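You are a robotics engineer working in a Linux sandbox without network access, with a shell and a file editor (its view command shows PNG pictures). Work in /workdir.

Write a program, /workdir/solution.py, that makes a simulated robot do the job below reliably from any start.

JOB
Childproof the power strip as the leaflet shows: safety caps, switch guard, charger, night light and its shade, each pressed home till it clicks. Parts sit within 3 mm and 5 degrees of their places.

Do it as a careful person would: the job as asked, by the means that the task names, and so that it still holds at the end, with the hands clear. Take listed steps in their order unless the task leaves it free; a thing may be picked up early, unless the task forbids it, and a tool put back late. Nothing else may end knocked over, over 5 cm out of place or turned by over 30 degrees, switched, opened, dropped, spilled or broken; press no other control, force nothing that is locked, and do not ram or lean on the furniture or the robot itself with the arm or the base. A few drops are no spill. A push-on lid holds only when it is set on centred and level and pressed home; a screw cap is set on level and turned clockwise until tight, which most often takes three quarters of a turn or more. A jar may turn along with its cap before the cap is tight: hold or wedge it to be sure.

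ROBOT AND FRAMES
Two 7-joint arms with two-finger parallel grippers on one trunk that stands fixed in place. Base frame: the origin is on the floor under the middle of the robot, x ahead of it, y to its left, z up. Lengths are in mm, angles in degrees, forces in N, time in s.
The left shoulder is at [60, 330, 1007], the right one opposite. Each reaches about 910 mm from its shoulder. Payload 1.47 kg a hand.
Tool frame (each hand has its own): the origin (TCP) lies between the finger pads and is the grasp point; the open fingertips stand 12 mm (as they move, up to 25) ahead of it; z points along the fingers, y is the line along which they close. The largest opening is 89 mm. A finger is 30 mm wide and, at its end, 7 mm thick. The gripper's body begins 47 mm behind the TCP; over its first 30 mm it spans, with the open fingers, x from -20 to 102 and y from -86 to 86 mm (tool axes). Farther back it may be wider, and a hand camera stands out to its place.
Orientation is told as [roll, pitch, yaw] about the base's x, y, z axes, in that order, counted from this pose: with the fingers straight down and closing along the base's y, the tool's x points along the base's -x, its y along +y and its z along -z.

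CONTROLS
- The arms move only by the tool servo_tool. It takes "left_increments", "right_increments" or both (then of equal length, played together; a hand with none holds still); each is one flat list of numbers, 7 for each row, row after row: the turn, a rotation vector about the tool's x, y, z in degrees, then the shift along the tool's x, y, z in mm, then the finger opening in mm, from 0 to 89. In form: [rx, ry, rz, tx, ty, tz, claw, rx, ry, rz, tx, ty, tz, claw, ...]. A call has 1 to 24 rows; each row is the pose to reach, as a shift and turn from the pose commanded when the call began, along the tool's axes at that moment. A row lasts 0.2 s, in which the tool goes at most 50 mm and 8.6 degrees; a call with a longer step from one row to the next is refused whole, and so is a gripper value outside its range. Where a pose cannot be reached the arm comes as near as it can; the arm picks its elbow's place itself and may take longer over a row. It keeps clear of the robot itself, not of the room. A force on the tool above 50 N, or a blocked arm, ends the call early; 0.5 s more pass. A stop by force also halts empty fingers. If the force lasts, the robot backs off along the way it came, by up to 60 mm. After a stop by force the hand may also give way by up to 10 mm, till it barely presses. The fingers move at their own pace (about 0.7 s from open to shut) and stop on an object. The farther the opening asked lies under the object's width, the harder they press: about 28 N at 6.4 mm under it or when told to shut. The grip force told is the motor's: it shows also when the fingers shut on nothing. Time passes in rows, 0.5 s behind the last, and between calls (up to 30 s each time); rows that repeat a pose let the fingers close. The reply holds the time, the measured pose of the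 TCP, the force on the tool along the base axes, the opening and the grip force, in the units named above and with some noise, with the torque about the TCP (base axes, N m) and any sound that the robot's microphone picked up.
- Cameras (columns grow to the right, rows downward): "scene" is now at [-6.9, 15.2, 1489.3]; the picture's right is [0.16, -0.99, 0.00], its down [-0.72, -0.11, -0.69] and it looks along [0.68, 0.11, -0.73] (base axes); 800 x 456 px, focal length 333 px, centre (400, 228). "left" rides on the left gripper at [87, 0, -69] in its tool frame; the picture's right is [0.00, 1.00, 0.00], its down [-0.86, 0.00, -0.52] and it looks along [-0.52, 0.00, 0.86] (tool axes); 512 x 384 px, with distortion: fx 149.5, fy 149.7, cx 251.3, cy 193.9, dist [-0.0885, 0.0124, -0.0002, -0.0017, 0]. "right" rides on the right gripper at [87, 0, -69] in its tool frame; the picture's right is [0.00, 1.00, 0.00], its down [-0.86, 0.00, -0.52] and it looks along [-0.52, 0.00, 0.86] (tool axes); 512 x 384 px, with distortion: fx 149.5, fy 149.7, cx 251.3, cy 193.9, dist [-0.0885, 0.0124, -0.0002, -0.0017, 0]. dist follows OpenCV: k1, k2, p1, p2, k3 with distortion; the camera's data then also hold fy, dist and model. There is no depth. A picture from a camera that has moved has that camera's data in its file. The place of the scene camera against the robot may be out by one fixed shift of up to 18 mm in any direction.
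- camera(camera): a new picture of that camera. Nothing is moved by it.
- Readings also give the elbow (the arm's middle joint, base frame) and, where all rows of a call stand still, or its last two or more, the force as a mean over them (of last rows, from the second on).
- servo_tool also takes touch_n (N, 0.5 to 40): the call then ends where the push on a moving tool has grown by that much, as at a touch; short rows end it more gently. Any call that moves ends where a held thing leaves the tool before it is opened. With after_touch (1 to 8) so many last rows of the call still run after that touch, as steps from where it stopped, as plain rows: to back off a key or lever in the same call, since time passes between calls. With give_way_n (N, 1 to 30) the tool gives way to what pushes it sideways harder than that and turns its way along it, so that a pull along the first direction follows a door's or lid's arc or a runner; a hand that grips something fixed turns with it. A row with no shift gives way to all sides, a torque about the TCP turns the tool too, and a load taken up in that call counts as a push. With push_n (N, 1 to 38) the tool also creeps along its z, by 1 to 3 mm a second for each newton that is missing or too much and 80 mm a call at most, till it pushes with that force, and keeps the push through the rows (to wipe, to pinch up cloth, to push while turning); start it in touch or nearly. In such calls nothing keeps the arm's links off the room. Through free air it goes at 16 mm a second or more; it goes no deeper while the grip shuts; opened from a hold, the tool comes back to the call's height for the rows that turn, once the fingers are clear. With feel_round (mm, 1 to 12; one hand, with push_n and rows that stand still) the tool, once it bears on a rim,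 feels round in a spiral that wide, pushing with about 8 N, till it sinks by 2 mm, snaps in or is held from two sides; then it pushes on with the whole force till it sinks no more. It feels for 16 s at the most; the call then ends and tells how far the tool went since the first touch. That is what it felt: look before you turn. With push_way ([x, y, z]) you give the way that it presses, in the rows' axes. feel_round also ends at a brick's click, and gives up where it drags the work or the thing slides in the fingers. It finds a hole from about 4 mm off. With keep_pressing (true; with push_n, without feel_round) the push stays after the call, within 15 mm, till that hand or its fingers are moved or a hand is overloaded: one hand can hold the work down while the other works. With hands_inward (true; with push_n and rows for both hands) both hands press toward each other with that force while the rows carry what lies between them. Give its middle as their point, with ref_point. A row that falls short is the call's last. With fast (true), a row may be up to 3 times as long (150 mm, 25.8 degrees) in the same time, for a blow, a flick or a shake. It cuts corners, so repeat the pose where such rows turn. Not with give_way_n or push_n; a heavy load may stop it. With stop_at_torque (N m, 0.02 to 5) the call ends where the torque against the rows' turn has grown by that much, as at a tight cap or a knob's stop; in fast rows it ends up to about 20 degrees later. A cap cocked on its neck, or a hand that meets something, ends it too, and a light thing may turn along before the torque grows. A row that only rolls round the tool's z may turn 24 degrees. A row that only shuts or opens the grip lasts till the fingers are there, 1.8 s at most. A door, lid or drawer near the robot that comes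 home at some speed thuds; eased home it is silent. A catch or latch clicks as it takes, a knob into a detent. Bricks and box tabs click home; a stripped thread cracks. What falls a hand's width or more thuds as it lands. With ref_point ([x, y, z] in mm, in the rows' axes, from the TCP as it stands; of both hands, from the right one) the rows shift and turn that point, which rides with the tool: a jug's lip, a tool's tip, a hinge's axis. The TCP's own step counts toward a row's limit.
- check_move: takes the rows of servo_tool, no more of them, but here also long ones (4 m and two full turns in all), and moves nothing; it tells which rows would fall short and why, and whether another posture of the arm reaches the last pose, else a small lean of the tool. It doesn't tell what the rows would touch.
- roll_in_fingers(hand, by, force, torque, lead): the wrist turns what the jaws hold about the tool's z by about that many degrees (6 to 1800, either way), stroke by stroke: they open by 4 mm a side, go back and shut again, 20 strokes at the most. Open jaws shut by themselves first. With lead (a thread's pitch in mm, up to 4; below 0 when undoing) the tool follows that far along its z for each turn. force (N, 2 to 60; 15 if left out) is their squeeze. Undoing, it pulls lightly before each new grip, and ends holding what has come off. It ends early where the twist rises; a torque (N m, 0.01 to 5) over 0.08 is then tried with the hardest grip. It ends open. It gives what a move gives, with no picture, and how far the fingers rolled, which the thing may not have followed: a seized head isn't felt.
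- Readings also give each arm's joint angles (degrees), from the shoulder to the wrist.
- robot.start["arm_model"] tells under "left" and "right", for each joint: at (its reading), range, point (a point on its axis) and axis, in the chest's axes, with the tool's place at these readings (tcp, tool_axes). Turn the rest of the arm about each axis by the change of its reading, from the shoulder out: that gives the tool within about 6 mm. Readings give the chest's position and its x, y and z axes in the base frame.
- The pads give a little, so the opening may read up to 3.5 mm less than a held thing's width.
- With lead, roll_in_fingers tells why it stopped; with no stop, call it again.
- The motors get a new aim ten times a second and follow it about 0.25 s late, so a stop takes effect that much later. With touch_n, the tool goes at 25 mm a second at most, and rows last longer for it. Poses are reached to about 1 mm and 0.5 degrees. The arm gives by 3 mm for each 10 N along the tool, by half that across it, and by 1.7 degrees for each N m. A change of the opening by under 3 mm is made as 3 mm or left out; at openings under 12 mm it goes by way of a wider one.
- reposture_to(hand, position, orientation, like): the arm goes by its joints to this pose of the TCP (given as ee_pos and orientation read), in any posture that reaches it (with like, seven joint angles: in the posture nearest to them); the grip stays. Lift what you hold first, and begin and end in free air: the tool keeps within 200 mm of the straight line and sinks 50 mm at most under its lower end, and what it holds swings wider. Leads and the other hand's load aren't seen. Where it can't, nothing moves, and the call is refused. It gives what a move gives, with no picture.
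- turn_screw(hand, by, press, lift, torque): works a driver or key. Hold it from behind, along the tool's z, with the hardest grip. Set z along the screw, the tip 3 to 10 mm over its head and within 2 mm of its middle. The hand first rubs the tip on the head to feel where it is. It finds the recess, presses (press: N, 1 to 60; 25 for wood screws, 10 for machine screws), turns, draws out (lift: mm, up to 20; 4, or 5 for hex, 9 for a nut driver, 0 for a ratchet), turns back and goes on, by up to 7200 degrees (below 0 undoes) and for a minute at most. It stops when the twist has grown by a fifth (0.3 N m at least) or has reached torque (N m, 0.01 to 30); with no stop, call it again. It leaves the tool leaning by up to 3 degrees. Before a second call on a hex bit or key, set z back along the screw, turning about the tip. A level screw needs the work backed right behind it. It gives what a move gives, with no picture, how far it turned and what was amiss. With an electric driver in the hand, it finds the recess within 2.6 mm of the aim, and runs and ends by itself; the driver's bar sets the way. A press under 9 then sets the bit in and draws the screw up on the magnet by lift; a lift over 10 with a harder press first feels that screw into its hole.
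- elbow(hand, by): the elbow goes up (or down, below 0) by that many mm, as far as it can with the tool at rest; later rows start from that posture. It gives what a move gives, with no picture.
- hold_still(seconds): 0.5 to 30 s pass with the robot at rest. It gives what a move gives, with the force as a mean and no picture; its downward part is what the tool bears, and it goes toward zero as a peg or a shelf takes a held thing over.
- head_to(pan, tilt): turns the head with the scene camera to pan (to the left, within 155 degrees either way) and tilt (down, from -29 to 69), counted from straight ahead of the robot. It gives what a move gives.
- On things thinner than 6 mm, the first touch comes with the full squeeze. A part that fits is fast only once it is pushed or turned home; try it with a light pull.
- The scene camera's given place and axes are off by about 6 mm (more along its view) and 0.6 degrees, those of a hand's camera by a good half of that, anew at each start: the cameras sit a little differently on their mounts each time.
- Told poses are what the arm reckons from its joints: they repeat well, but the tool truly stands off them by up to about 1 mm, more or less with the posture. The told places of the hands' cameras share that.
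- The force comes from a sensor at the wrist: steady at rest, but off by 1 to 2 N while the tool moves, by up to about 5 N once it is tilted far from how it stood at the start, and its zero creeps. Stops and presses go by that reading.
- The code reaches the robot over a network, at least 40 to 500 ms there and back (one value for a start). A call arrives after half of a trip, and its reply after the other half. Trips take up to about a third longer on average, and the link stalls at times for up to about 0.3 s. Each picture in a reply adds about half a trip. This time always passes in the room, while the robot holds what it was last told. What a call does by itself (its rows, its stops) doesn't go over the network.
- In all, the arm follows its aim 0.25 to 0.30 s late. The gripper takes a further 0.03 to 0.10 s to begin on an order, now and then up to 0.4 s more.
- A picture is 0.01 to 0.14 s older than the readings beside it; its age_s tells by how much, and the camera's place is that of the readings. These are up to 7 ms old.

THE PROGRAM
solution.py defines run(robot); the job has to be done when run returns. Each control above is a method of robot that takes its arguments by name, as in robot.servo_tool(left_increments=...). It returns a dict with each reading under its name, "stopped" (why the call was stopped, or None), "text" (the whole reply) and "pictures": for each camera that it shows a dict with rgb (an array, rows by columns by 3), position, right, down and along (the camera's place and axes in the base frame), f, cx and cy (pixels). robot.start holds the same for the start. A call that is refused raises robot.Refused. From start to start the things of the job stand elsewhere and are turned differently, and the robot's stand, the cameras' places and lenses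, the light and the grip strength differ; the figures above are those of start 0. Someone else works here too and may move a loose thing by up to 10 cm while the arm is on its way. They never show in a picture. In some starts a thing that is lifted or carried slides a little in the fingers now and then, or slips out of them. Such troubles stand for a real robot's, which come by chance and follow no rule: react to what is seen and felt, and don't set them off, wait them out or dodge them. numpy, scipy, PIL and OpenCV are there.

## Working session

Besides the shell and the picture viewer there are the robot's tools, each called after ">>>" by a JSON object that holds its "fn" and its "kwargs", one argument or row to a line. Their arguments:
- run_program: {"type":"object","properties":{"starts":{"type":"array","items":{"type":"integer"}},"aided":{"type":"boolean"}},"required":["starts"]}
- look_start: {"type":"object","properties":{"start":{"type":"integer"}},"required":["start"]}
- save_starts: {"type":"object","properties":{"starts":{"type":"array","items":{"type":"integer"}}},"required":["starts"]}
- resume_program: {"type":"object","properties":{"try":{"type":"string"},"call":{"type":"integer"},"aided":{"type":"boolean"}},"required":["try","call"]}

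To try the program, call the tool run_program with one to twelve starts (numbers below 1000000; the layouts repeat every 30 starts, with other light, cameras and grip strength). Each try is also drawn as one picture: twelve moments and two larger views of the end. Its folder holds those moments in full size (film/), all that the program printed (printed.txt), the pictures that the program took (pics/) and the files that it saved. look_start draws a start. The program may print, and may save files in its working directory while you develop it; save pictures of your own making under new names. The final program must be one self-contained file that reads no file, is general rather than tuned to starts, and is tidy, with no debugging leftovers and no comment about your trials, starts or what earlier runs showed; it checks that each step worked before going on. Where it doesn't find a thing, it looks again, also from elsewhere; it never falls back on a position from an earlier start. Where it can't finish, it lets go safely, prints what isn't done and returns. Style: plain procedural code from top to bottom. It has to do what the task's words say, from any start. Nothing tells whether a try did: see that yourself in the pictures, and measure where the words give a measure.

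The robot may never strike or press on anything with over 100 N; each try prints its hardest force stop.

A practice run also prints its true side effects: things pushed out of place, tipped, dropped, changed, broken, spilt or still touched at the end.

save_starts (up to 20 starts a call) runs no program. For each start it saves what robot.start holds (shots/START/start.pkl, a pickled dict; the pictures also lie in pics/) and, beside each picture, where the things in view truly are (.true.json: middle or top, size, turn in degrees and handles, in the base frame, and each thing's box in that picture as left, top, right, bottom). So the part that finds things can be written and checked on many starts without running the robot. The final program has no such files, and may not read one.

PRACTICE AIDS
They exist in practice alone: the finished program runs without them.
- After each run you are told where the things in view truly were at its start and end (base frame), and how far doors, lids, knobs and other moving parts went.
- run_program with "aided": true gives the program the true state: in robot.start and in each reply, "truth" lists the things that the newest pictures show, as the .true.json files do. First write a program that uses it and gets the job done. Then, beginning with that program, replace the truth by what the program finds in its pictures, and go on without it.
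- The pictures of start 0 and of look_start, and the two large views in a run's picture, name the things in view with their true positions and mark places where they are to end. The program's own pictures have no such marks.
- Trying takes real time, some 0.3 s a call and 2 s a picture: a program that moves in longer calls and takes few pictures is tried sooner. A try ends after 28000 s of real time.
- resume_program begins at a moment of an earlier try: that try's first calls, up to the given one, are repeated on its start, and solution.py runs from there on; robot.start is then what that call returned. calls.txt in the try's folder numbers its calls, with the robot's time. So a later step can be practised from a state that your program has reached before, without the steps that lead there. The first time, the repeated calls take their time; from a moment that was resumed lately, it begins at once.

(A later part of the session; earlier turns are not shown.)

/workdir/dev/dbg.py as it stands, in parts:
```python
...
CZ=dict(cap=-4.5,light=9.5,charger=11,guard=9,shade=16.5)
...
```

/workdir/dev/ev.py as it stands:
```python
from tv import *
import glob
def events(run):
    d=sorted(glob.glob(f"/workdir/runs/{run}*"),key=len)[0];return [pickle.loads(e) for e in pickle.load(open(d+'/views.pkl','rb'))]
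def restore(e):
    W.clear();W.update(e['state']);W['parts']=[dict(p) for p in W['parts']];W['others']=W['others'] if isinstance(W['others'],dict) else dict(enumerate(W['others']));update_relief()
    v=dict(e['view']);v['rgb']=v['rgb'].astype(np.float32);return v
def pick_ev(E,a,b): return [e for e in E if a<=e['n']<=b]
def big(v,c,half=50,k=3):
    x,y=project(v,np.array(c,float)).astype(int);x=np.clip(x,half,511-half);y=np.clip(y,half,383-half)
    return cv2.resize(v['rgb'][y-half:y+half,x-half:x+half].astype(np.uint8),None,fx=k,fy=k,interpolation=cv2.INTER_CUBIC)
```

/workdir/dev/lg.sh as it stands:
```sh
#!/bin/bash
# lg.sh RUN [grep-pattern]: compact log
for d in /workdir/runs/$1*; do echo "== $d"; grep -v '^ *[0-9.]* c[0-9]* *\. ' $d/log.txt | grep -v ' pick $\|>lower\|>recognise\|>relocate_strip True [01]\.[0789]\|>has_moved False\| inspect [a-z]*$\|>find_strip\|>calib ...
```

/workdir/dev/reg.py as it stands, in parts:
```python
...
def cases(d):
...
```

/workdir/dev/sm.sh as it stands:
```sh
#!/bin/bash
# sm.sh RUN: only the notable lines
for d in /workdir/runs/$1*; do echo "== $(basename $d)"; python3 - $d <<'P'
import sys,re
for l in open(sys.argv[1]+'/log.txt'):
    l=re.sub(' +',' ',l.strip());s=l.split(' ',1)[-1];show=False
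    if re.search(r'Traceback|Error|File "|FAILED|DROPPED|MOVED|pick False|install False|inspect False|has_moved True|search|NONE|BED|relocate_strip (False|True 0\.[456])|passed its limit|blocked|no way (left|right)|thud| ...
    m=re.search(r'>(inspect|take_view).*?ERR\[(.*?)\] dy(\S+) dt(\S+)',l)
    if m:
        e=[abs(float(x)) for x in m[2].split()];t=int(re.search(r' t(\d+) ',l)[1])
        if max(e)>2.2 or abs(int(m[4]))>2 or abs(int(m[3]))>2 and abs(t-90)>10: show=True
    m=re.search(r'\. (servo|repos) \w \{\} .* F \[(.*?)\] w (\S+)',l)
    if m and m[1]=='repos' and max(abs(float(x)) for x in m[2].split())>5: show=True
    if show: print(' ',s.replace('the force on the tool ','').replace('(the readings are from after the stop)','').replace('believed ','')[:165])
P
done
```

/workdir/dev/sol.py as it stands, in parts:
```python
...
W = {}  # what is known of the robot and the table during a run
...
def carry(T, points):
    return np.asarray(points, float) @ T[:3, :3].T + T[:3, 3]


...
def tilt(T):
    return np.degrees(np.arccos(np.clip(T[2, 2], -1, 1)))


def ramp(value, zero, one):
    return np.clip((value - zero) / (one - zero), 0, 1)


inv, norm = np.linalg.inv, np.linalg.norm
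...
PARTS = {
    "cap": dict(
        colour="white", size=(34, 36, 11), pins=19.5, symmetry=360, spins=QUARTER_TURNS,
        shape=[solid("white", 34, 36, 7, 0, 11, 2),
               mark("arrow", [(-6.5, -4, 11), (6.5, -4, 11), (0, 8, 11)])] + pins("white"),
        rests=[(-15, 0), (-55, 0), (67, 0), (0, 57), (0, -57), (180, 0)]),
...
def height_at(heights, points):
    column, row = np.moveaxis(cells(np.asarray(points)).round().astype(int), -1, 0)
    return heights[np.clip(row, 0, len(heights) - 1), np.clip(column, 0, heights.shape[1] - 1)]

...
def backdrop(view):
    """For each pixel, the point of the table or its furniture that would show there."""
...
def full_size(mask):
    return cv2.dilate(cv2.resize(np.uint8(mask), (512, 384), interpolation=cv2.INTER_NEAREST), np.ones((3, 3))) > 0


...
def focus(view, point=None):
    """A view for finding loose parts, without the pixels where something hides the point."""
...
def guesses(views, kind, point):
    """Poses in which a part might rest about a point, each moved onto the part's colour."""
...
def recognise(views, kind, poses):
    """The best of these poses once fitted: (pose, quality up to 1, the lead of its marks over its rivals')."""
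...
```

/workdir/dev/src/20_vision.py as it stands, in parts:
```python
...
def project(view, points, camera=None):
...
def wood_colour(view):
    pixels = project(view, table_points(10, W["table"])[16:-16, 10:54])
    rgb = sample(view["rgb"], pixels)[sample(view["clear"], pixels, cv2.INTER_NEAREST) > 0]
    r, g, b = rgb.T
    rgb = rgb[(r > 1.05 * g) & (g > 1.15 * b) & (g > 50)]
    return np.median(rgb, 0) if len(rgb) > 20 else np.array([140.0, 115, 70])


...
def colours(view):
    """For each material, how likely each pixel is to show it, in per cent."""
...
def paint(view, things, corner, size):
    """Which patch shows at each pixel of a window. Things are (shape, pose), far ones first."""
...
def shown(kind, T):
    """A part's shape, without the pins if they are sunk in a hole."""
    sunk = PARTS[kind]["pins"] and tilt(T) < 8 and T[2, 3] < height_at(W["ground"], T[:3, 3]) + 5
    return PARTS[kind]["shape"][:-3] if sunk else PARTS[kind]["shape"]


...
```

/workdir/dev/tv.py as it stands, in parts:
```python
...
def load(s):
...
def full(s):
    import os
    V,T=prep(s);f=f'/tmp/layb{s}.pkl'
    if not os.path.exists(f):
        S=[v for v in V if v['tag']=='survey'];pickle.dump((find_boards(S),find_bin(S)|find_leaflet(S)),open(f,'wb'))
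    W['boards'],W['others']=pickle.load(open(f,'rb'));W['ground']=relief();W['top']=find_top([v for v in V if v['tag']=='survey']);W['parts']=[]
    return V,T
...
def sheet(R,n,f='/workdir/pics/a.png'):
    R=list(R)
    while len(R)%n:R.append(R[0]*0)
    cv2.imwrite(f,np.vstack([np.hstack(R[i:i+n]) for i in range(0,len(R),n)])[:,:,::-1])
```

>>> {"fn": "run_program", "kwargs": {
  "starts": [95,99,101,106,108,109,111,112,114,116],
  "aided": true
}}

```text
start 95: the program ran to its end; ended at 640 s after 340 calls; force stops 0; side effects: none; picture: runs/024_start95/film.png
truly, at the start (base frame, mm): power strip middle [660.0, 120.0, 767.0], turned -90.0 degrees; outlet safety cap middle [546.0, 502.0, 752.0], turned 33.0 degrees; outlet safety cap middle [547.0, 239.0, 752.0], turned -96.0 degrees; outlet safety cap middle [482.0, -166.0, 752.0], turned -130.0 degrees; outlet safety cap middle [653.0, -260.0, 752.0], turned 86.0 degrees; switch guard middle [715.0, -180.0, 775.0], turned -78.0 degrees; wall charger middle [675.0, -85.0, 777.0], turned -84.0 degrees; plug-in night light middle [675.0, 428.0, 775.0], turned -86.0 degrees; night light shade middle [727.0, 339.0, 782.0], turned -83.0 degrees; right plug parts board middle [630.0, -130.0, 753.0], turned -90.0 degrees; left plug parts board middle [636.0, 378.0, 753.0], turned -83.0 degrees
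truly, at the end (base frame, mm): power strip middle [660.0, 119.0, 767.0], turned -90.0 degrees; outlet safety cap middle [694.0, 93.0, 782.0], turned -90.0 degrees; outlet safety cap middle [626.0, 150.0, 782.0], turned -90.0 degrees; outlet safety cap middle [626.0, 94.0, 782.0], turned -90.0 degrees; outlet safety cap middle [625.0, 38.0, 782.0], turned -90.0 degrees; switch guard middle [660.0, 204.0, 795.0], turned -90.0 degrees; wall charger middle [693.0, 37.0, 797.0], turned -90.0 degrees; plug-in night light middle [694.0, 149.0, 795.0], turned -90.0 degrees; night light shade middle [694.0, 149.0, 827.0], turned -106.0 degrees; left plug parts board middle [636.0, 378.0, 753.0], turned -83.0 degrees
calls 340 pics 58 cpu 50 fitted 8

start 99: the program ran to its end; ended at 1042 s after 639 calls; force stops 0; side effects: none; picture: runs/024_start99/film.png
truly, at the start (base frame, mm): power strip middle [580.0, 98.0, 767.0], turned 162.0 degrees; outlet safety cap middle [549.0, 364.0, 761.0], turned -85.0 degrees; outlet safety cap middle [722.0, 451.0, 752.0], turned -97.0 degrees; outlet safety cap middle [561.0, -317.0, 752.0], turned -62.0 degrees; outlet safety cap middle [489.0, -255.0, 752.0], turned -111.0 degrees; switch guard middle [720.0, -214.0, 775.0], turned -72.0 degrees; wall charger middle [671.0, -123.0, 777.0], turned -78.0 degrees; plug-in night light middle [669.0, 365.0, 775.0], turned -92.0 degrees; night light shade middle [710.0, 271.0, 782.0], turned -89.0 degrees; left plug parts board middle [625.0, 320.0, 753.0], turned -89.0 degrees; right plug parts board middle [630.0, -172.0, 753.0], turned -84.0 degrees
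truly, at the end (base frame, mm): power strip middle [580.0, 98.0, 767.0], turned 162.0 degrees; outlet safety cap middle [512.0, 155.0, 782.0], turned 162.0 degrees; outlet safety cap middle [565.0, 138.0, 783.0], turned 162.0 degrees; outlet safety cap middle [545.0, 73.0, 782.0], turned 162.0 degrees; outlet safety cap middle [548.0, -473.0, 752.0], turned 159.0 degrees; switch guard middle [720.0, -214.0, 775.0], turned -72.0 degrees; wall charger middle [671.0, -123.0, 777.0], turned -78.0 degrees; plug-in night light middle [669.0, 365.0, 775.0], turned -92.0 degrees; night light shade middle [710.0, 271.0, 782.0], turned -89.0 degrees; left plug parts board middle [625.0, 320.0, 753.0], turned -89.0 degrees
Not done: cap (1 of 4 not fitted)
Not done: guard (1 of 1 not fitted)
Not done: charger (1 of 1 not fitted)
Not done: light (1 of 1 not fitted)
Not done: shade (1 of 1 not fitted)
calls 639 pics 227 cpu 193 fitted 3

start 101: the program ran to its end; ended at 555 s after 305 calls; force stops 0; side effects: none; picture: runs/024_start101/film.png
truly, at the start (base frame, mm): power strip middle [621.0, -16.0, 767.0], turned 27.0 degrees; outlet safety cap middle [546.0, 345.0, 752.0], turned -88.0 degrees; outlet safety cap middle [600.0, 175.0, 761.0], turned 3.0 degrees; outlet safety cap middle [594.0, -320.0, 761.0], turned -39.0 degrees; outlet safety cap middle [768.0, -177.0, 752.0], turned -172.0 degrees; switch guard middle [706.0, -337.0, 775.0], turned -86.0 degrees; wall charger middle [680.0, -237.0, 777.0], turned -92.0 degrees; plug-in night light middle [675.0, 265.0, 775.0], turned -93.0 degrees; night light shade middle [715.0, 170.0, 782.0], turned -90.0 degrees; left plug parts board middle [630.0, 220.0, 753.0], turned -90.0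 degrees
truly, at the end (base frame, mm): power strip middle [621.0, -16.0, 767.0], turned 27.0 degrees; outlet safety cap middle [709.0, -9.0, 782.0], turned 27.0 degrees; outlet safety cap middle [629.0, 26.0, 782.0], turned 27.0 degrees; outlet safety cap middle [610.0, -60.0, 782.0], turned 27.0 degrees; outlet safety cap middle [660.0, -35.0, 782.0], turned 27.0 degrees; switch guard middle [545.0, -55.0, 795.0], turned 27.0 degrees; wall charger middle [678.0, 52.0, 797.0], turned 27.0 degrees; plug-in night light middle [579.0, 0.0, 796.0], turned 27.0 degrees; night light shade middle [579.0, 0.0, 827.0], turned -102.0 degrees
calls 305 pics 55 cpu 46 fitted 8

start 106: the program ran to its end; ended at 686 s after 392 calls; force stops 0; side effects: none; picture: runs/024_start106/film.png
truly, at the start (base frame, mm): power strip middle [664.0, 105.0, 767.0], turned -29.0 degrees; outlet safety cap middle [654.0, 490.0, 753.0], turned 43.0 degrees; outlet safety cap middle [533.0, 502.0, 752.0], turned 28.0 degrees; outlet safety cap middle [605.0, -85.0, 761.0], turned -95.0 degrees; outlet safety cap middle [793.0, -242.0, 755.0], turned 0.0 degrees; switch guard middle [765.0, -180.0, 775.0], turned -78.0 degrees; wall charger middle [725.0, -85.0, 777.0], turned -84.0 degrees; plug-in night light middle [725.0, 415.0, 775.0], turned -93.0 degrees; night light shade middle [765.0, 320.0, 782.0], turned -90.0 degrees; right plug parts board middle [680.0, -130.0, 753.0], turned -90.0 degrees
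truly, at the end (base frame, mm): power strip middle [712.0, 130.0, 767.0], turned -30.0 degrees; outlet safety cap middle [717.0, 88.0, 782.0], turned -30.0 degrees; outlet safety cap middle [751.0, 147.0, 782.0], turned -30.0 degrees; outlet safety cap middle [669.0, 116.0, 782.0], turned -30.0 degrees; outlet safety cap middle [766.0, 60.0, 782.0], turned -30.0 degrees; switch guard middle [638.0, 173.0, 795.0], turned -30.0 degrees; wall charger middle [800.0, 119.0, 797.0], turned -30.0 degrees; plug-in night light middle [703.0, 175.0, 795.0], turned -30.0 degrees; night light shade middle [703.0, 175.0, 827.0], turned -120.0 degrees
calls 392 pics 75 cpu 63 fitted 8

start 108: the program ran to its end; ended at 650 s after 362 calls; force stops 0; side effects: none; picture: runs/024_start108/film.png
truly, at the start (base frame, mm): power strip middle [636.0, -31.0, 767.0], turned 179.0 degrees; outlet safety cap middle [640.0, 378.0, 752.0], turned -89.0 degrees; outlet safety cap middle [623.0, 212.0, 761.0], turned 0.0 degrees; outlet safety cap middle [604.0, -183.0, 761.0], turned -100.0 degrees; outlet safety cap middle [513.0, -199.0, 752.0], turned -41.0 degrees; switch guard middle [756.0, -291.0, 775.0], turned -83.0 degrees; wall charger middle [724.0, -193.0, 777.0], turned -89.0 degrees; plug-in night light middle [866.0, 329.0, 761.0], turned -110.0 degrees; night light shade middle [738.0, 201.0, 782.0], turned -93.0 degrees; left plug parts board middle [656.0, 255.0, 753.0], turned -93.0 degrees; right plug parts board middle [675.0, -234.0, 753.0], turned -95.0 degrees
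truly, at the end (base frame, mm): power strip middle [636.0, -31.0, 767.0], turned 179.0 degrees; outlet safety cap middle [610.0, 3.0, 782.0], turned 179.0 degrees; outlet safety cap middle [554.0, 3.0, 782.0], turned 179.0 degrees; outlet safety cap middle [610.0, -65.0, 782.0], turned 179.0 degrees; outlet safety cap middle [666.0, 3.0, 782.0], turned 179.0 degrees; switch guard middle [721.0, -32.0, 795.0], turned -1.0 degrees; wall charger middle [554.0, -64.0, 797.0], turned 179.0 degrees; plug-in night light middle [666.0, -66.0, 795.0], turned 179.0 degrees; night light shade middle [666.0, -66.0, 827.0], turned -99.0 degrees
calls 362 pics 66 cpu 53 fitted 8

start 109: the program ran to its end; ended at 624 s after 353 calls; force stops 0; side effects: none; picture: runs/024_start109/film.png
truly, at the start (base frame, mm): power strip middle [625.0, -1.0, 767.0], turned 17.0 degrees; outlet safety cap middle [470.0, 276.0, 752.0], turned 10.0 degrees; outlet safety cap middle [609.0, 350.0, 752.0], turned 177.0 degrees; outlet safety cap middle [531.0, -160.0, 752.0], turned 142.0 degrees; outlet safety cap middle [678.0, -233.0, 761.0], turned 35.0 degrees; switch guard middle [715.0, -330.0, 775.0], turned -78.0 degrees; wall charger middle [601.0, -432.0, 760.0], turned 172.0 degrees; plug-in night light middle [732.0, 355.0, 762.0], turned -80.0 degrees; night light shade middle [715.0, 170.0, 782.0], turned -90.0 degrees; left plug parts board middle [630.0, 220.0, 753.0], turned -90.0 degrees; right plug parts board middle [630.0, -280.0, 753.0], turned -90.0 degrees
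truly, at the end (base frame, mm): power strip middle [625.0, -1.0, 767.0], turned 17.0 degrees; outlet safety cap middle [713.0, -10.0, 782.0], turned 17.0 degrees; outlet safety cap middle [640.0, 39.0, 782.0], turned 17.0 degrees; outlet safety cap middle [660.0, -26.0, 782.0], turned 17.0 degrees; outlet safety cap middle [606.0, -42.0, 782.0], turned 17.0 degrees; switch guard middle [544.0, -26.0, 795.0], turned 17.0 degrees; wall charger middle [693.0, 55.0, 797.0], turned 17.0 degrees; plug-in night light middle [586.0, 23.0, 795.0], turned 17.0 degrees; night light shade middle [586.0, 23.0, 827.0], turned -106.0 degrees
calls 353 pics 62 cpu 54 fitted 8

start 111: the program ran to its end; ended at 545 s after 341 calls; force stops 0; side effects: none; picture: runs/024_start111/film.png
truly, at the start (base frame, mm): power strip middle [718.0, -138.0, 767.0], turned 94.0 degrees; outlet safety cap middle [478.0, 101.0, 752.0], turned 146.0 degrees; outlet safety cap middle [707.0, 246.0, 752.0], turned 135.0 degrees; outlet safety cap middle [605.0, -518.0, 752.0], turned 152.0 degrees; outlet safety cap middle [538.0, -243.0, 752.0], turned -178.0 degrees; switch guard middle [715.0, -430.0, 775.0], turned -78.0 degrees; wall charger middle [675.0, -335.0, 777.0], turned -84.0 degrees; plug-in night light middle [448.0, 170.0, 761.0], turned 13.0 degrees; night light shade middle [715.0, 70.0, 782.0], turned -90.0 degrees; left plug parts board middle [630.0, 120.0, 753.0], turned -90.0 degrees; right plug parts board middle [630.0, -380.0, 753.0], turned -90.0 degrees
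truly, at the end (base frame, mm): power strip middle [718.0, -138.0, 767.0], turned 94.0 degrees; outlet safety cap middle [682.0, -115.0, 781.0], turned 94.0 degrees; outlet safety cap middle [754.0, -166.0, 782.0], turned 94.0 degrees; outlet safety cap middle [750.0, -110.0, 782.0], turned 94.0 degrees; outlet safety cap middle [746.0, -54.0, 782.0], turned 94.0 degrees; switch guard middle [724.0, -223.0, 795.0], turned -86.0 degrees; wall charger middle [678.0, -59.0, 797.0], turned 94.0 degrees; plug-in night light middle [686.0, -171.0, 795.0], turned 94.0 degrees; night light shade middle [686.0, -171.0, 827.0], turned -86.0 degrees; right plug parts board middle [630.0, -380.0, 753.0], turned -90.0 degrees
calls 341 pics 61 cpu 60 fitted 8

start 112: the program ran to its end; ended at 593 s after 340 calls; force stops 0; side effects: none; picture: runs/024_start112/film.png
truly, at the start (base frame, mm): power strip middle [634.0, 119.0, 767.0], turned -44.0 degrees; outlet safety cap middle [497.0, 488.0, 753.0], turned 57.0 degrees; outlet safety cap middle [600.0, 325.0, 761.0], turned 3.0 degrees; outlet safety cap middle [468.0, -160.0, 752.0], turned 168.0 degrees; outlet safety cap middle [571.0, -243.0, 752.0], turned -38.0 degrees; switch guard middle [715.0, -180.0, 775.0], turned -78.0 degrees; wall charger middle [675.0, -85.0, 777.0], turned -84.0 degrees; plug-in night light middle [645.0, 497.0, 761.0], turned -40.0 degrees; night light shade middle [715.0, 320.0, 782.0], turned -90.0 degrees; left plug parts board middle [630.0, 370.0, 753.0], turned -90.0 degrees; right plug parts board middle [630.0, -130.0, 753.0], turned -90.0 degrees
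truly, at the end (base frame, mm): power strip middle [633.0, 119.0, 767.0], turned -44.0 degrees; outlet safety cap middle [628.0, 77.0, 782.0], turned -44.0 degrees; outlet safety cap middle [588.0, 116.0, 782.0], turned -44.0 degrees; outlet safety cap middle [676.0, 126.0, 782.0], turned -44.0 degrees; outlet safety cap middle [669.0, 38.0, 781.0], turned -44.0 degrees; switch guard middle [572.0, 178.0, 795.0], turned -44.0 degrees; wall charger middle [716.0, 87.0, 797.0], turned -44.0 degrees; plug-in night light middle [635.0, 165.0, 795.0], turned -44.0 degrees; night light shade middle [635.0, 165.0, 827.0], turned -104.0 degrees; left plug parts board middle [630.0, 370.0, 753.0], turned -90.0 degrees
calls 340 pics 59 cpu 47 fitted 8

start 114: the program ran to its end; ended at 557 s after 345 calls; force stops 0; side effects: none; picture: runs/024_start114/film.png
truly, at the start (base frame, mm): power strip middle [696.0, 14.0, 767.0], turned -102.0 degrees; outlet safety cap middle [526.0, 312.0, 761.0], turned -85.0 degrees; outlet safety cap middle [759.0, 342.0, 752.0], turned 169.0 degrees; outlet safety cap middle [545.0, -187.0, 761.0], turned -95.0 degrees; outlet safety cap middle [468.0, -273.0, 752.0], turned 171.0 degrees; switch guard middle [706.0, -281.0, 775.0], turned -78.0 degrees; wall charger middle [665.0, -186.0, 777.0], turned -84.0 degrees; plug-in night light middle [570.0, 446.0, 765.0], turned 98.0 degrees; night light shade middle [688.0, 221.0, 782.0], turned -89.0 degrees; right plug parts board middle [620.0, -231.0, 753.0], turned -90.0 degrees; left plug parts board middle [602.0, 269.0, 753.0], turned -89.0 degrees
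truly, at the end (base frame, mm): power strip middle [696.0, 14.0, 767.0], turned -102.0 degrees; outlet safety cap middle [669.0, 50.0, 782.0], turned -102.0 degrees; outlet safety cap middle [724.0, -19.0, 782.0], turned -102.0 degrees; outlet safety cap middle [645.0, -59.0, 782.0], turned -102.0 degrees; outlet safety cap middle [657.0, -4.0, 782.0], turned -102.0 degrees; switch guard middle [714.0, 97.0, 795.0], turned -102.0 degrees; wall charger middle [711.0, -74.0, 797.0], turned -102.0 degrees; plug-in night light middle [736.0, 36.0, 795.0], turned -102.0 degrees; night light shade middle [736.0, 36.0, 827.0], turned -106.0 degrees; left plug parts board middle [602.0, 269.0, 753.0], turned -89.0 degrees
calls 345 pics 61 cpu 49 fitted 8

start 116: the program ran to its end; ended at 593 s after 369 calls; force stops 0; side effects: none; picture: runs/024_start116/film.png
truly, at the start (base frame, mm): power strip middle [710.0, 120.0, 767.0], turned -90.0 degrees; outlet safety cap middle [604.0, 415.0, 761.0], turned -91.0 degrees; outlet safety cap middle [646.0, 492.0, 753.0], turned 84.0 degrees; outlet safety cap middle [546.0, -24.0, 752.0], turned 99.0 degrees; outlet safety cap middle [622.0, -194.0, 761.0], turned -179.0 degrees; switch guard middle [736.0, -200.0, 775.0], turned -79.0 degrees; wall charger middle [697.0, -105.0, 777.0], turned -85.0 degrees; plug-in night light middle [545.0, 216.0, 761.0], turned 24.0 degrees; night light shade middle [756.0, 307.0, 782.0], turned -95.0 degrees; right plug parts board middle [652.0, -149.0, 753.0], turned -91.0 degrees; left plug parts board middle [675.0, 364.0, 753.0], turned -95.0 degrees
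truly, at the end (base frame, mm): power strip middle [709.0, 120.0, 767.0], turned -89.0 degrees; outlet safety cap middle [675.0, 150.0, 782.0], turned -89.0 degrees; outlet safety cap middle [675.0, 94.0, 782.0], turned -89.0 degrees; outlet safety cap middle [743.0, 94.0, 782.0], turned -89.0 degrees; outlet safety cap middle [676.0, 38.0, 782.0], turned -89.0 degrees; switch guard middle [708.0, 205.0, 795.0], turned -89.0 degrees; wall charger middle [744.0, 38.0, 797.0], turned -89.0 degrees; plug-in night light middle [743.0, 150.0, 795.0], turned -89.0 degrees; night light shade middle [743.0, 150.0, 827.0], turned -122.0 degrees
calls 369 pics 61 cpu 53 fitted 8
```

```bash
cd /workdir/dev; bash sm.sh 024 | cut -c1-150 | awk '/== /{n=0} {n++; if(n<30) print}'; bash lg.sh 024_start99 150 | grep -n "search\|find_parts\|inspect\|survey" | head -60
```

```text
== 024_start101
  c82 >inspect True cap@[ 768.6 -176.4 752.4] y-175 t57 ERR[0.6 0.6 0.4] dy-3 dt0 q0.77 sure True views 2
  c82 >plan NONE
  c82 >plan_shunt BED right cost -0.9 lean 15>15 w36 to [ 532.2 -507.9 754.7]
== 024_start106
  c49 >relocate_strip False 0.03 strip [663.4 104.1 786.4] y-29.2 true [712.0, 131.0] -30.0
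  c49 >install False
  c56 search
  c82 >relocate_strip False 0.05 strip [663.4 104.1 786.4] y-29.2 true [712.0, 131.0] -30.0
  c121 >take_view held cap@[716.4 86.7 827.1] y-30 t0 ERR[ 0.4 -0.3 1.1] dy-0 dt-3
  c164 >inspect True cap@[ 791.8 -242. 756.1] y0 t67 ERR[-1.2 -0. 1.1] dy0 dt-0 q0.40 sure False views 4
  c164 >plan NONE
  c164 >plan_shunt BED right cost 1.1 lean 25>25 w11 to [ 567. -330. 757.3]
  c185 >swing no way right [ 542.3 -330.1 826.6]
  c186 >swing no way right [ 542.3 -330.1 826.6]
  c186 >travel FAILED right [ 542.3 -330.1 768.4] at [ 329.9 -520.2 1000.6]
  c186 >pick False cap@[ 570.8 -330.2 756. ] y-90 t67 ERR[-0.2 -0.2 1. ] dy-0 dt-0 w 49.7
== 024_start108
  c82 >plan NONE
  c82 >plan_shunt BED left cost -0.2 lean 0>0 w34 to [565.9 516.2 755. ]
  c122 >take_view held cap@[609. 4. 826.6] y180 t0 ERR[0. 1. 2.6] dy-0 dt0
  c220 >plan NONE
  c220 >plan_shunt BED left cost 1.5 lean 30>30 w60 to [573.8 516.2 761. ]
  c231 >swing no way left [565.5 521.5 819.8]
  c231 >travel FAILED left [565.5 521.5 769.8] at [842.5 371.9 816.8]
  c233 >still_held DROPPED
  c240 >plan NONE
  c240 >plan_shunt BED left cost -0.4 lean 15>15 w55 to [573.9 435.1 761. ]
  c244 >has_moved True like -1.00 share 0.00
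  c244 >pick False light@[810.1 451.3 761. ] y95 t90 ERR[-70.9 25.3 -0. ] dy0 dt0 w 70.8
  c253 >plan NONE
  c253 >plan_shunt BED left cost 1.5 lean 30>30 w60 to [574. 435. 761.6]
== 024_start109
  c60 >plan NONE
  c60 >plan_shunt BED left cost 0.8 lean 0>0 w36 to [544.1 472. 754.7]
  c174 >take_view held cap@[555.5 264.5 812.4] y60 t0 ERR[ 0.5 -0.5 2.4] dy-0 dt-2
  c330 >take_view held shade@[587.7 22.6 864.4] y-13 t0 ERR[ 0.7 -0.4 2.4] dy-0 dt0
== 024_start111
  c316 >relocate_strip True 0.59 strip [ 718.7 -138.3 786.4] y94.1 true [718.0, -138.0] 94.0
== 024_start112
  c50 >take_view held cap@[589.4 114.1 827.2] y-44 t0 ERR[ 0.4 -0.9 8.2] dy0 dt-1
  c101 >take_view held cap@[676.6 125.5 827. ] y-44 t0 ERR[-1.4 1.5 5. ] dy0 dt-4
  c107 >install False
  c109 >take_view held cap@[556. 415.2 811.1] y180 t0 ERR[ 3. -0.8 3.1] dy-0 dt-4
  c138 >plan NONE
  c138 >plan_shunt BED right cost -0.1 lean 0>0 w36 to [ 554.6 -430.7 754.7]
  c197 >take_view held guard@[572.5 178.6 830.6] y136 t0 ERR[0.5 0.6 3.6] dy0 dt-2
  c305 >take_view held light@[635.5 163.8 841.1] y-44 t0 ERR[ 0.5 -1.2 4.1] dy0 dt0
== 024_start114
  c115 >take_view held cap@[525.9 312.2 811.8] y-179 t0 ERR[-1.1 -0.8 5.8] dy0 dt-4
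  c214 >plan NONE
  c214 >plan_shunt BED left cost -1.4 lean 15>30 w44 to [551.9 471.8 761. ]
  c224 >swing no way left [549. 471.4 820.1]
  c226 >still_held DROPPED
  c235 >plan NONE
  c235 >plan_shunt BED left cost -1.5 lean 15>30 w44 to [522.1 552.5 761. ]
== 024_start116
  c67 >take_view held cap@[676. 150. 827.4] y-90 t0 ERR[-1. -0. 4.4] dy-0 dt-1
  c102 >take_view held cap@[675.5 94.5 826.6] y-90 t0 ERR[-0.5 0.5 3.6] dy0 dt0
  c112 >plan NONE
  c112 >plan_shunt BED right cost -0.2 lean 0>0 w34 to [ 566.4 -329.3 755. ]
== 024_start95
  c84 >plan NONE
  c84 >plan_shunt BED right cost -1.0 lean 15>15 w36 to [ 554.6 -430.3 754.7]
  c215 >take_view held guard@[660.5 205.8 830.6] y90 t0 ERR[0.5 0.8 2.6] dy-0 dt-1
  c321 >take_view held shade@[694.9 150.5 864.7] y-30 t0 ERR[ 0.9 1.5 -2.3] dy-0 dt0
== 024_start99
  c84 >plan NONE
  c84 >plan_shunt BED right cost -0.1 lean 0>0 w36 to [ 544.3 -471.7 754.7]
  c108 >has_moved True like -0.02 share 0.82
  c108 >pick False cap@[ 548.5 -473.9 751.9] y158 t57 ERR[ 0.5 -0.9 -0.1] dy-1 dt0 w 52.1
  c119 >has_moved True like -0.07 share 0.81
  c119 >pick False cap@[ 548.1 -473.7 751.8] y158 t57 ERR[ 0.1 -0.7 -0.2] dy-1 dt0 w 51.4
  c130 >has_moved True like -0.01 share 0.80
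  c130 >pick False cap@[ 548.2 -473.7 751.8] y159 t57 ERR[ 0.2 -0.7 -0.2] dy-0 dt0 w 52.1
  c182 >has_moved True like -0.03 share 0.79
  c182 >pick False cap@[ 548.1 -473.3 752.1] y159 t57 ERR[ 0.1 -0.3 0.1] dy0 dt0 w 51.4
  c193 >has_moved True like -0.01 share 0.78
  c193 >pick False cap@[ 548.2 -473.7 752. ] y158 t57 ERR[ 0.2 -0.7 0. ] dy-1 dt0 w 51.4
  c204 >has_moved True like 0.01 share 0.84
  c204 >pick False cap@[ 548.2 -473.7 751.7] y159 t57 ERR[ 0.2 -0.7 -0.3] dy-0 dt0 w 51.4
  c219 >has_moved True like -0.02 share 0.82
  c219 >pick False cap@[ 548.2 -473.6 752.1] y158 t57 ERR[ 0.2 -0.6 0.1] dy-1 dt0 w 51.4
  c230 >has_moved True like 0.04 share 0.85
  c230 >pick False cap@[ 548.3 -473.8 751.7] y159 t57 ERR[ 0.3 -0.8 -0.3] dy-0 dt0 w 51.4
  c241 >has_moved True like 0.04 share 0.91
  c241 >pick False cap@[ 548.2 -473.7 751.8] y158 t57 ERR[ 0.2 -0.7 -0.2] dy-1 dt0 w 51.4
  c252 >has_moved True like -0.00 share 0.81
  c252 >pick False cap@[ 548.3 -473.8 751.9] y158 t57 ERR[ 0.3 -0.8 -0.1] dy-1 dt0 w 51.4
  c256 >inspect False cap@[ 548.3 -473.8 751.9] y158 t57 ERR[ 0.3 -0.8 -0.1] dy-1 dt0 q0.47 sure True views 2
  c256 search
  c286 >inspect False cap@[1027.9 486.1 752.2] y16 t57 ERR[462.9 348.1 -30.8] dy-146 dt56 q0.69 sure None views 0
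  c286 search
  c321 >inspect False cap@[ 548.3 -473.5 752. ] y158 t57 ERR[ 0.3 -0.5 -0. ] dy-1 dt0 q0.40 sure True views 3
  c321 search
2:c36 >find_parts ['guard', '1.35 guard@[ 720.2 -214. 775.1] y108 t0']
3:c36 >find_parts ['shade', '1.28 shade@[710.2 271.6 782.8] y2 t0']
4:c36 >find_parts ['light', '1.25 light@[669.2 365.9 775.2] y-93 t0']
5:c36 >find_parts ['charger', '1.08 charger@[ 671.6 -123.1 777.2] y-79 t0']
6:c36 >find_parts ['cap', '1.39 cap@[548.9 364.2 761.5] y-86 t0', '1.19 cap@[ 562.1 -317.4 752.7] y-63 t57', '0.98 cap@[ 490.9 -255.9 752. ] y-111 t57',
7:c36 >survey strip [580.6 98. 786.4] y162.6 true [580.0, 98.0] 162.0 boards 2 others 2
8:c41 >inspect True cap@[549.9 365. 761.9] y-85 t0 ERR[0.9 1. 0.9] dy-0 dt0 q0.78 sure True views 2
14:c61 >inspect True cap@[ 562. -316.9 752.1] y-63 t57 ERR[1. 0.1 0.1] dy-1 dt0 q0.79 sure True views 2
20:c84 >inspect True cap@[ 489.5 -255. 752.3] y-111 t57 ERR[0.5 0. 0.3] dy0 dt0 q0.81 sure True views 2
25:c100 >find_parts ['cap', '0.31 cap@[ 540.2 -470. 755.4] y69 t67']
26:c102 >inspect True cap@[ 548.5 -473.9 751.9] y158 t57 ERR[ 0.5 -0.9 -0.1] dy-1 dt0 q0.46 sure True views 2
30:c112 >find_parts ['cap', '0.31 cap@[ 539.9 -469.5 755.4] y69 t67']
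31:c114 >inspect True cap@[ 548.1 -473.7 751.8] y158 t57 ERR[ 0.1 -0.7 -0.2] dy-1 dt0 q0.48 sure True views 2
35:c123 >find_parts ['cap', '0.30 cap@[ 539.6 -470.4 755.4] y71 t67']
36:c125 >inspect True cap@[ 548.2 -473.7 751.8] y159 t57 ERR[ 0.2 -0.7 -0.2] dy-0 dt0 q0.45 sure True views 2
40:c136 >inspect True cap@[722.2 452.5 751.8] y-97 t57 ERR[ 0.2 1.5 -0.2] dy-0 dt0 q0.69 sure True views 2
45:c156 >inspect True cap@[549.9 364.9 762. ] y-179 t0 ERR[0.9 0.9 1. ] dy1 dt0 q0.78 sure True views 2
51:c177 >inspect True cap@[ 548.1 -473.3 752.1] y159 t57 ERR[ 0.1 -0.3 0.1] dy0 dt0 q0.52 sure True views 2
55:c186 >find_parts ['cap', '0.32 cap@[ 540. -469.9 755.4] y69 t67']
56:c188 >inspect True cap@[ 548.2 -473.7 752. ] y158 t57 ERR[ 0.2 -0.7 0. ] dy-1 dt0 q0.46 sure True views 2
60:c197 >find_parts ['cap', '0.32 cap@[ 539.8 -469.7 755.4] y69 t67']
61:c199 >inspect True cap@[ 548.2 -473.7 751.7] y159 t57 ERR[ 0.2 -0.7 -0.3] dy-0 dt0 q0.46 sure True views 2
65:c208 >find_parts ['cap', '0.28 cap@[ 539.8 -470.2 755.4] y72 t67']
66:c216 >inspect True cap@[ 548.2 -473.6 752.1] y158 t57 ERR[ 0.2 -0.6 0.1] dy-1 dt0 q0.32 sure True views 4
70:c223 >find_parts ['cap', '0.30 cap@[ 540. -469.7 755.5] y69 t67']
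71:c225 >inspect True cap@[ 548.3 -473.8 751.7] y159 t57 ERR[ 0.3 -0.8 -0.3] dy-0 dt0 q0.46 sure True views 2
75:c234 >find_parts ['cap', '0.32 cap@[ 540. -469.6 755.4] y69 t67']
76:c236 >inspect True cap@[ 548.2 -473.7 751.8] y158 t57 ERR[ 0.2 -0.7 -0.2] dy-1 dt0 q0.45 sure True views 2
80:c245 >find_parts ['cap', '0.35 cap@[ 540.1 -469.8 755.4] y69 t67']
81:c247 >inspect True cap@[ 548.3 -473.8 751.9] y158 t57 ERR[ 0.3 -0.8 -0.1] dy-1 dt0 q0.47 sure True views 2
85:c256 >find_parts ['cap']
86:c256 >inspect False cap@[ 548.3 -473.8 751.9] y158 t57 ERR[ 0.3 -0.8 -0.1] dy-1 dt0 q0.47 sure True views 2
87:c256 search 
88:c283 >find_parts ['cap', '0.69 cap@[1027.9 486.1 752.2] y16 t57']
89:c286 >find_parts ['cap']
90:c286 >inspect False cap@[1027.9 486.1 752.2] y16 t57 ERR[462.9 348.1 -30.8] dy-146 dt56 q0.69 sure None views 0
91:c286 search 
92:c312 >find_parts ['cap', '0.41 cap@[ 549.6 -473.6 752.1] y158 t57']
93:c314 >find_parts ['cap', '0.56 cap@[ 542.8 -471.2 752.5] y-111 t55']
94:c321 >find_parts ['cap']
95:c321 >inspect False cap@[ 548.3 -473.5 752. ] y158 t57 ERR[ 0.3 -0.5 -0. ] dy-1 dt0 q0.40 sure True views 3
96:c321 search 
97:c340 >find_parts ['cap', '0.63 cap@[ 549.5 -473.9 752.7] y160 t57']
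98:c342 >find_parts ['cap', '0.49 cap@[ 542.9 -471.5 752.4] y-111 t55']
99:c349 >inspect True cap@[ 548.5 -473.4 752.1] y159 t57 ERR[ 0.5 -0.4 0.1] dy-0 dt0 q0.27 sure True views 4
103:c358 >find_parts ['cap']
104:c358 >inspect False cap@[ 548.5 -473.4 752.1] y159 t57 ERR[ 0.5 -0.4 0.1] dy-0 dt0 q0.27 sure True views 4
105:c358 search 
106:c384 >find_parts ['cap', '0.59 cap@[1027. 487.9 752.2] y-2 t57']
107:c387 >find_parts ['cap']
108:c387 >inspect False cap@[1027. 487.9 752.2] y-2 t57 ERR[462. 349.9 -30.8] dy-164 dt56 q0.59 sure None views 0
109:c387 search 
110:c413 >find_parts ['cap', '0.39 cap@[ 549.8 -473.9 752.6] y158 t60']
111:c415 >find_parts ['cap']
112:c415 >inspect False cap@[ 549.8 -473.9 752.6] y158 t60 ERR[ 1.8 -0.9 0.6] dy-1 dt3 q0.39 sure None views 0
113:c415 search 
114:c434 >find_parts ['cap', '0.61 cap@[1056.4 -219.4 755.5] y144 t180']
115:c436 >find_parts ['cap']
116:c436 >inspect False cap@[1056.4 -219.4 755.5] y144 t180 ERR[508.4 253.6 3.5] dy-15 dt123 q0.61 sure None views 0
117:c436 search 
```

```bash
cd /workdir/dev; cat > t44.py <<'E'
from ev import *
run,r,k=sys.argv[1].split(':');a,b=map(int,r.split('-'));E=pick_ev(events(run),a,b)[:int(sys.argv[3]) if len(sys.argv)>3 else 6]
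c=np.array(eval(sys.argv[2]),float);R=[]
for e in E:
    v=restore(e);f=focus(v,c);m=f['maps'];col=PARTS[k]['colour'];raw=colours(v)
    R.append(np.vstack([big(v,c,65,2),big(dict(v,rgb=np.dstack([m[col],raw[col],m[col]*0]).astype(float)*2.55*(.4+.6*f['clear'][...,None])),c,65,2)]))
    x,y=project(v,c).astype(int);p=v['rgb'][y-2:y+3,x-2:x+3].mean((0,1));print(e['n'],v['name'],p,p/W['white'][v['name']],wood_colour(v),W['white'][v['name']])
sheet(R,6)
E
python t44.py 024_start99:98-113:cap "(548,-474,754)"
```

```text
100 right [113.16 108.04  85.24] [114.95 108.04  93.54] [130.09 102.5   47.91] [0.98 1.   0.91]
102 right [54.72 47.32 30.24] [55.58 47.32 33.18] [124.88  94.75  39.31] [0.98 1.   0.91]
108 right [148.64 144.   123.16] [150.99 144.   135.15] [129.7   99.84  47.06] [0.98 1.   0.91]
112 right [119.52 114.84  90.16] [121.41 114.84  98.93] [140.52 111.17  52.34] [0.98 1.   0.91]
```

View /workdir/pics/a.png

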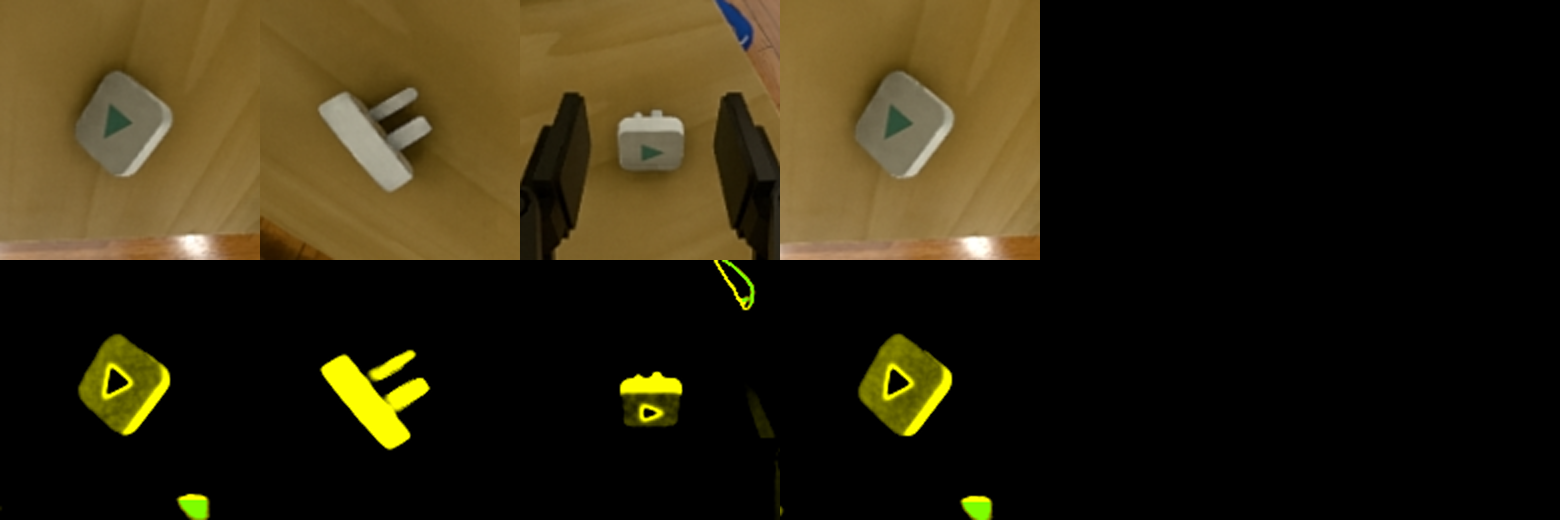

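```bash
cd /workdir/dev; cat > t45.py <<'E'
# colour statistics: cap pixels, board pixels, table pixels
from reg import *
def feats(v):
    sm=cv2.GaussianBlur(v['rgb'],(0,0),.7)/W['white'][v['name']].astype(np.float32);r,g,b=np.log(sm+5).transpose(2,0,1)
    u=np.log(wood_colour(v)/W['white'][v['name']]+5)
    return np.dstack([r-b,g-np.log(wood_colour(v)[1]),r-g,np.full(r.shape,u[0]-u[2])])
def work(d):
    out=[];rs=np.random.RandomState(0)
    for k,es,t in cases(d):
        if k!='cap': continue
        vs=[restore(e) for e in es[:2]];c=np.array(t['centre'],float);fs=[focus(v,c) for v in vs]
        P,q,lead=recognise(fs,k,guesses(fs,k,c))
        if norm(carry(P,(0,0,CZ[k]))-c)>3 or abs(tilt(P)-t['tilt'])>4: continue
        for v,f in zip(vs,fs):
            F=feats(v);ids,dr=paint(v,[(shown(k,P),P)],(0,0),(512,384));n=[i for i,x in enumerate(dr) if x and x[4]==0][0]
            cap=(cv2.erode(np.uint8(ids==n),np.ones((5,5)))>0)&(f['clear']>0)
            h=backdrop(v);rise=height_at(W['ground'],h)-740;near=norm((h-c)[...,:2],axis=2)<200
            free=cv2.dilate(paint(v,[(PARTS[p['kind']]['shape'],p['pose']) for p in W['parts']]+[(shown(k,P),P)],(0,0),(512,384))[0],np.ones((15,15)))==0
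            def m(x): return (cv2.erode(np.uint8(full_size(x)),np.ones((9,9)))>0)&free&(v['clear']>0)
            board=m(near&(abs(rise-26)<.5)&(abs(h[...,2]-766)<1));table=m(near&(rise<.5)&(height_at(W['top'],h)>0))
            out.append([F[x][rs.permutation(x.sum())[:150]] for x in (cap,board,table)])
    return out
if __name__=='__main__':
    ds=[d for r in ['02[1-9]'] for d in sorted(glob.glob(f'/workdir/runs/{r}*')) if os.path.exists(d+'/views.pkl')]
    pickle.dump(sum(Pool(2).map(work,ds,1),[]),open('/tmp/cols.pkl','wb'))
E
time python t45.py; cat > t46.py <<'E'
from ev import *
C=pickle.load(open('/tmp/cols.pkl','rb'));A=[np.vstack([c[i] for c in C]) for i in range(3)];print([len(a) for a in A])
def plot(fx,xr,curve=None):
    im=np.zeros((600,700,3),np.float32)
    for i,a in enumerate(A):
        H=np.histogram2d(a[:,1],fx(a),(300,350),[(-1.2,1.2),xr])[0];im[...,i]=cv2.resize(np.clip(np.log1p(H)*70,0,255).astype(np.float32)[::-1],(700,600),interpolation=cv2.INTER_NEAREST)
    im=im.astype(np.uint8).copy()
    for x in np.arange(0,xr[1],.2): X=int((x-xr[0])/(xr[1]-xr[0])*700);im[:,X]=70;cv2.putText(im,'%.1f'%x,(X,590),0,.4,(255,255,255))
    for y in np.arange(-1,1.1,.5): Y=int((1.2-y)/2.4*600);im[Y]=70;cv2.putText(im,'%.1f'%y,(0,Y),0,.4,(255,255,255))
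    if curve:
        ys=np.linspace(-1,1,50);cv2.polylines(im,[np.c_[(curve(ys)-xr[0])/(xr[1]-xr[0])*700,(1.2-ys)/2.4*600].astype(np.int32)],False,(255,255,255))
    return im
sheet([plot(lambda a:a[:,0],(-.2,1.3),lambda l:np.interp(l,[-.6,.1],[.5,.19])),plot(lambda a:a[:,0]/a[:,3],(-.2,1.3))],2)
print(np.percentile(A[0][:,3],[0,5,50,95,100]))
E
python t46.py
```

```text
[57900, 55690, 57900]
[0.31 0.43 0.55 0.87 1.01]
real	1m7.898s
user	2m9.752s
sys	0m1.568s
```

View /workdir/pics/a.png

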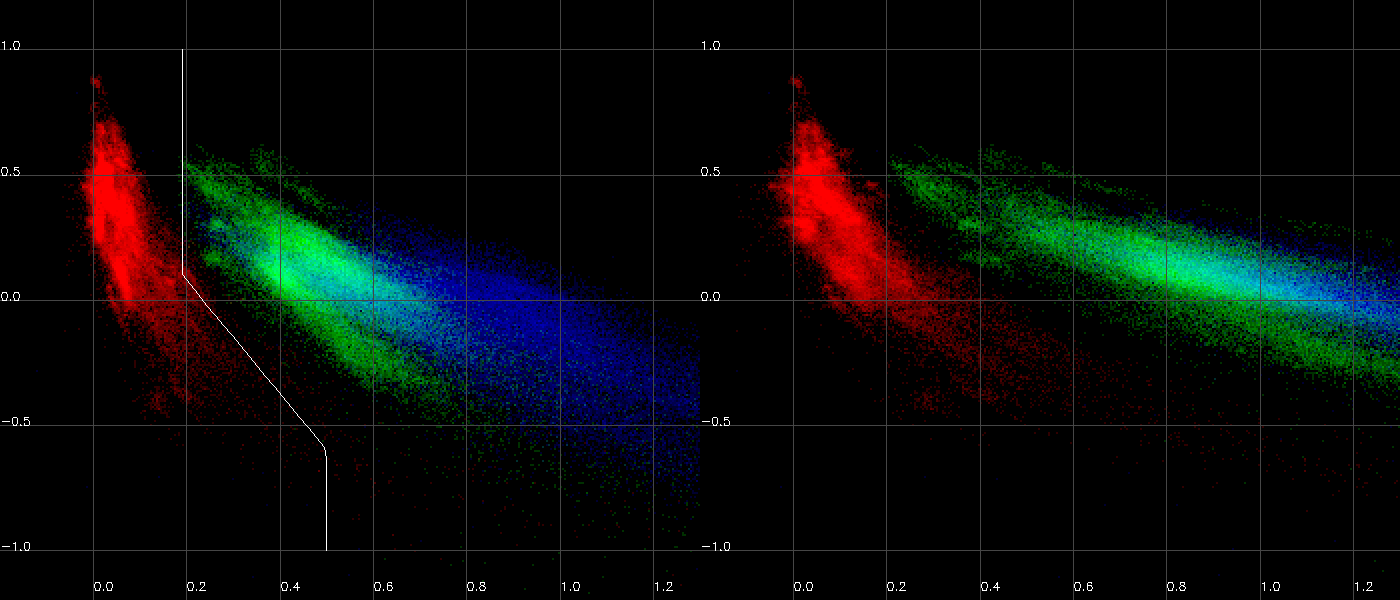

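```bash
cd /workdir/dev; cat > t47.py <<'E'
from ev import *
from scipy.optimize import minimize
C=pickle.load(open('/tmp/cols.pkl','rb'));K=[-.6,-.2,.1,.5]
def per(p,e,K=K): 
    f=lambda a:ramp(a[:,0]/(a[:,3]/.6)**e/np.interp(a[:,1],K,p),1.35,.65).mean()
    return [np.array([f(c[i]) for c in C if len(c[i])>30]) for i in range(3)]
def show(n,r): print(n,'cap',np.sort(r[0])[:6].round(2),'board',np.sort(r[1])[::-1][:5].round(2),'table',np.sort(r[2])[::-1][:5].round(2))
np.set_printoptions(precision=2)
show('now',per([.5,.19],0,[-.6,.1]))
for e in (0,.3,.5,.7):
    def loss(p): r=per(p,e);return ((1-r[0])**3).sum()+2*(r[1]**3).sum()+2*(r[2]**3).sum()
    p=minimize(loss,[.5,.38,.24,.16],method='Nelder-Mead',options=dict(maxfev=200)).x;print(e,p,loss(p));show('',per(p,e))
show('simple',per([.55,.25,.16],.4,[-.6,.1,.5]))
E
python t47.py
```

```text
now cap [0.46 0.56 0.59 0.68 0.69 0.72] board [0.19 0.07 0.06 0.06 0.05] table [0.07 0.02 0.02 0.01 0.01]
0 [0.55 0.41 0.23 0.13] 0.08514298733099891
 cap [0.73 0.78 0.83 0.85 0.86 0.87] board [0.19 0.15 0.11 0.09 0.07] table [0.07 0.02 0.02 0.02 0.02]
0.3 [0.67 0.43 0.23 0.12] 0.04190872990409184
 cap [0.83 0.83 0.85 0.85 0.88 0.9 ] board [0.14 0.14 0.09 0.08 0.05] table [0.09 0.02 0.02 0.01 0.01]
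0.5 [0.7  0.44 0.22 0.12] 0.03612855557018091
 cap [0.78 0.85 0.89 0.89 0.89 0.9 ] board [0.14 0.12 0.08 0.08 0.05] table [0.09 0.02 0.02 0.01 0.01]
0.7 [0.71 0.45 0.22 0.12] 0.043588445726578696
 cap [0.73 0.86 0.9  0.9  0.9  0.9 ] board [0.15 0.1  0.08 0.07 0.06] table [0.09 0.02 0.02 0.02 0.01]
simple cap [0.86 0.88 0.88 0.89 0.92 0.92] board [0.34 0.32 0.2  0.19 0.12] table [0.07 0.04 0.02 0.02 0.02]
```

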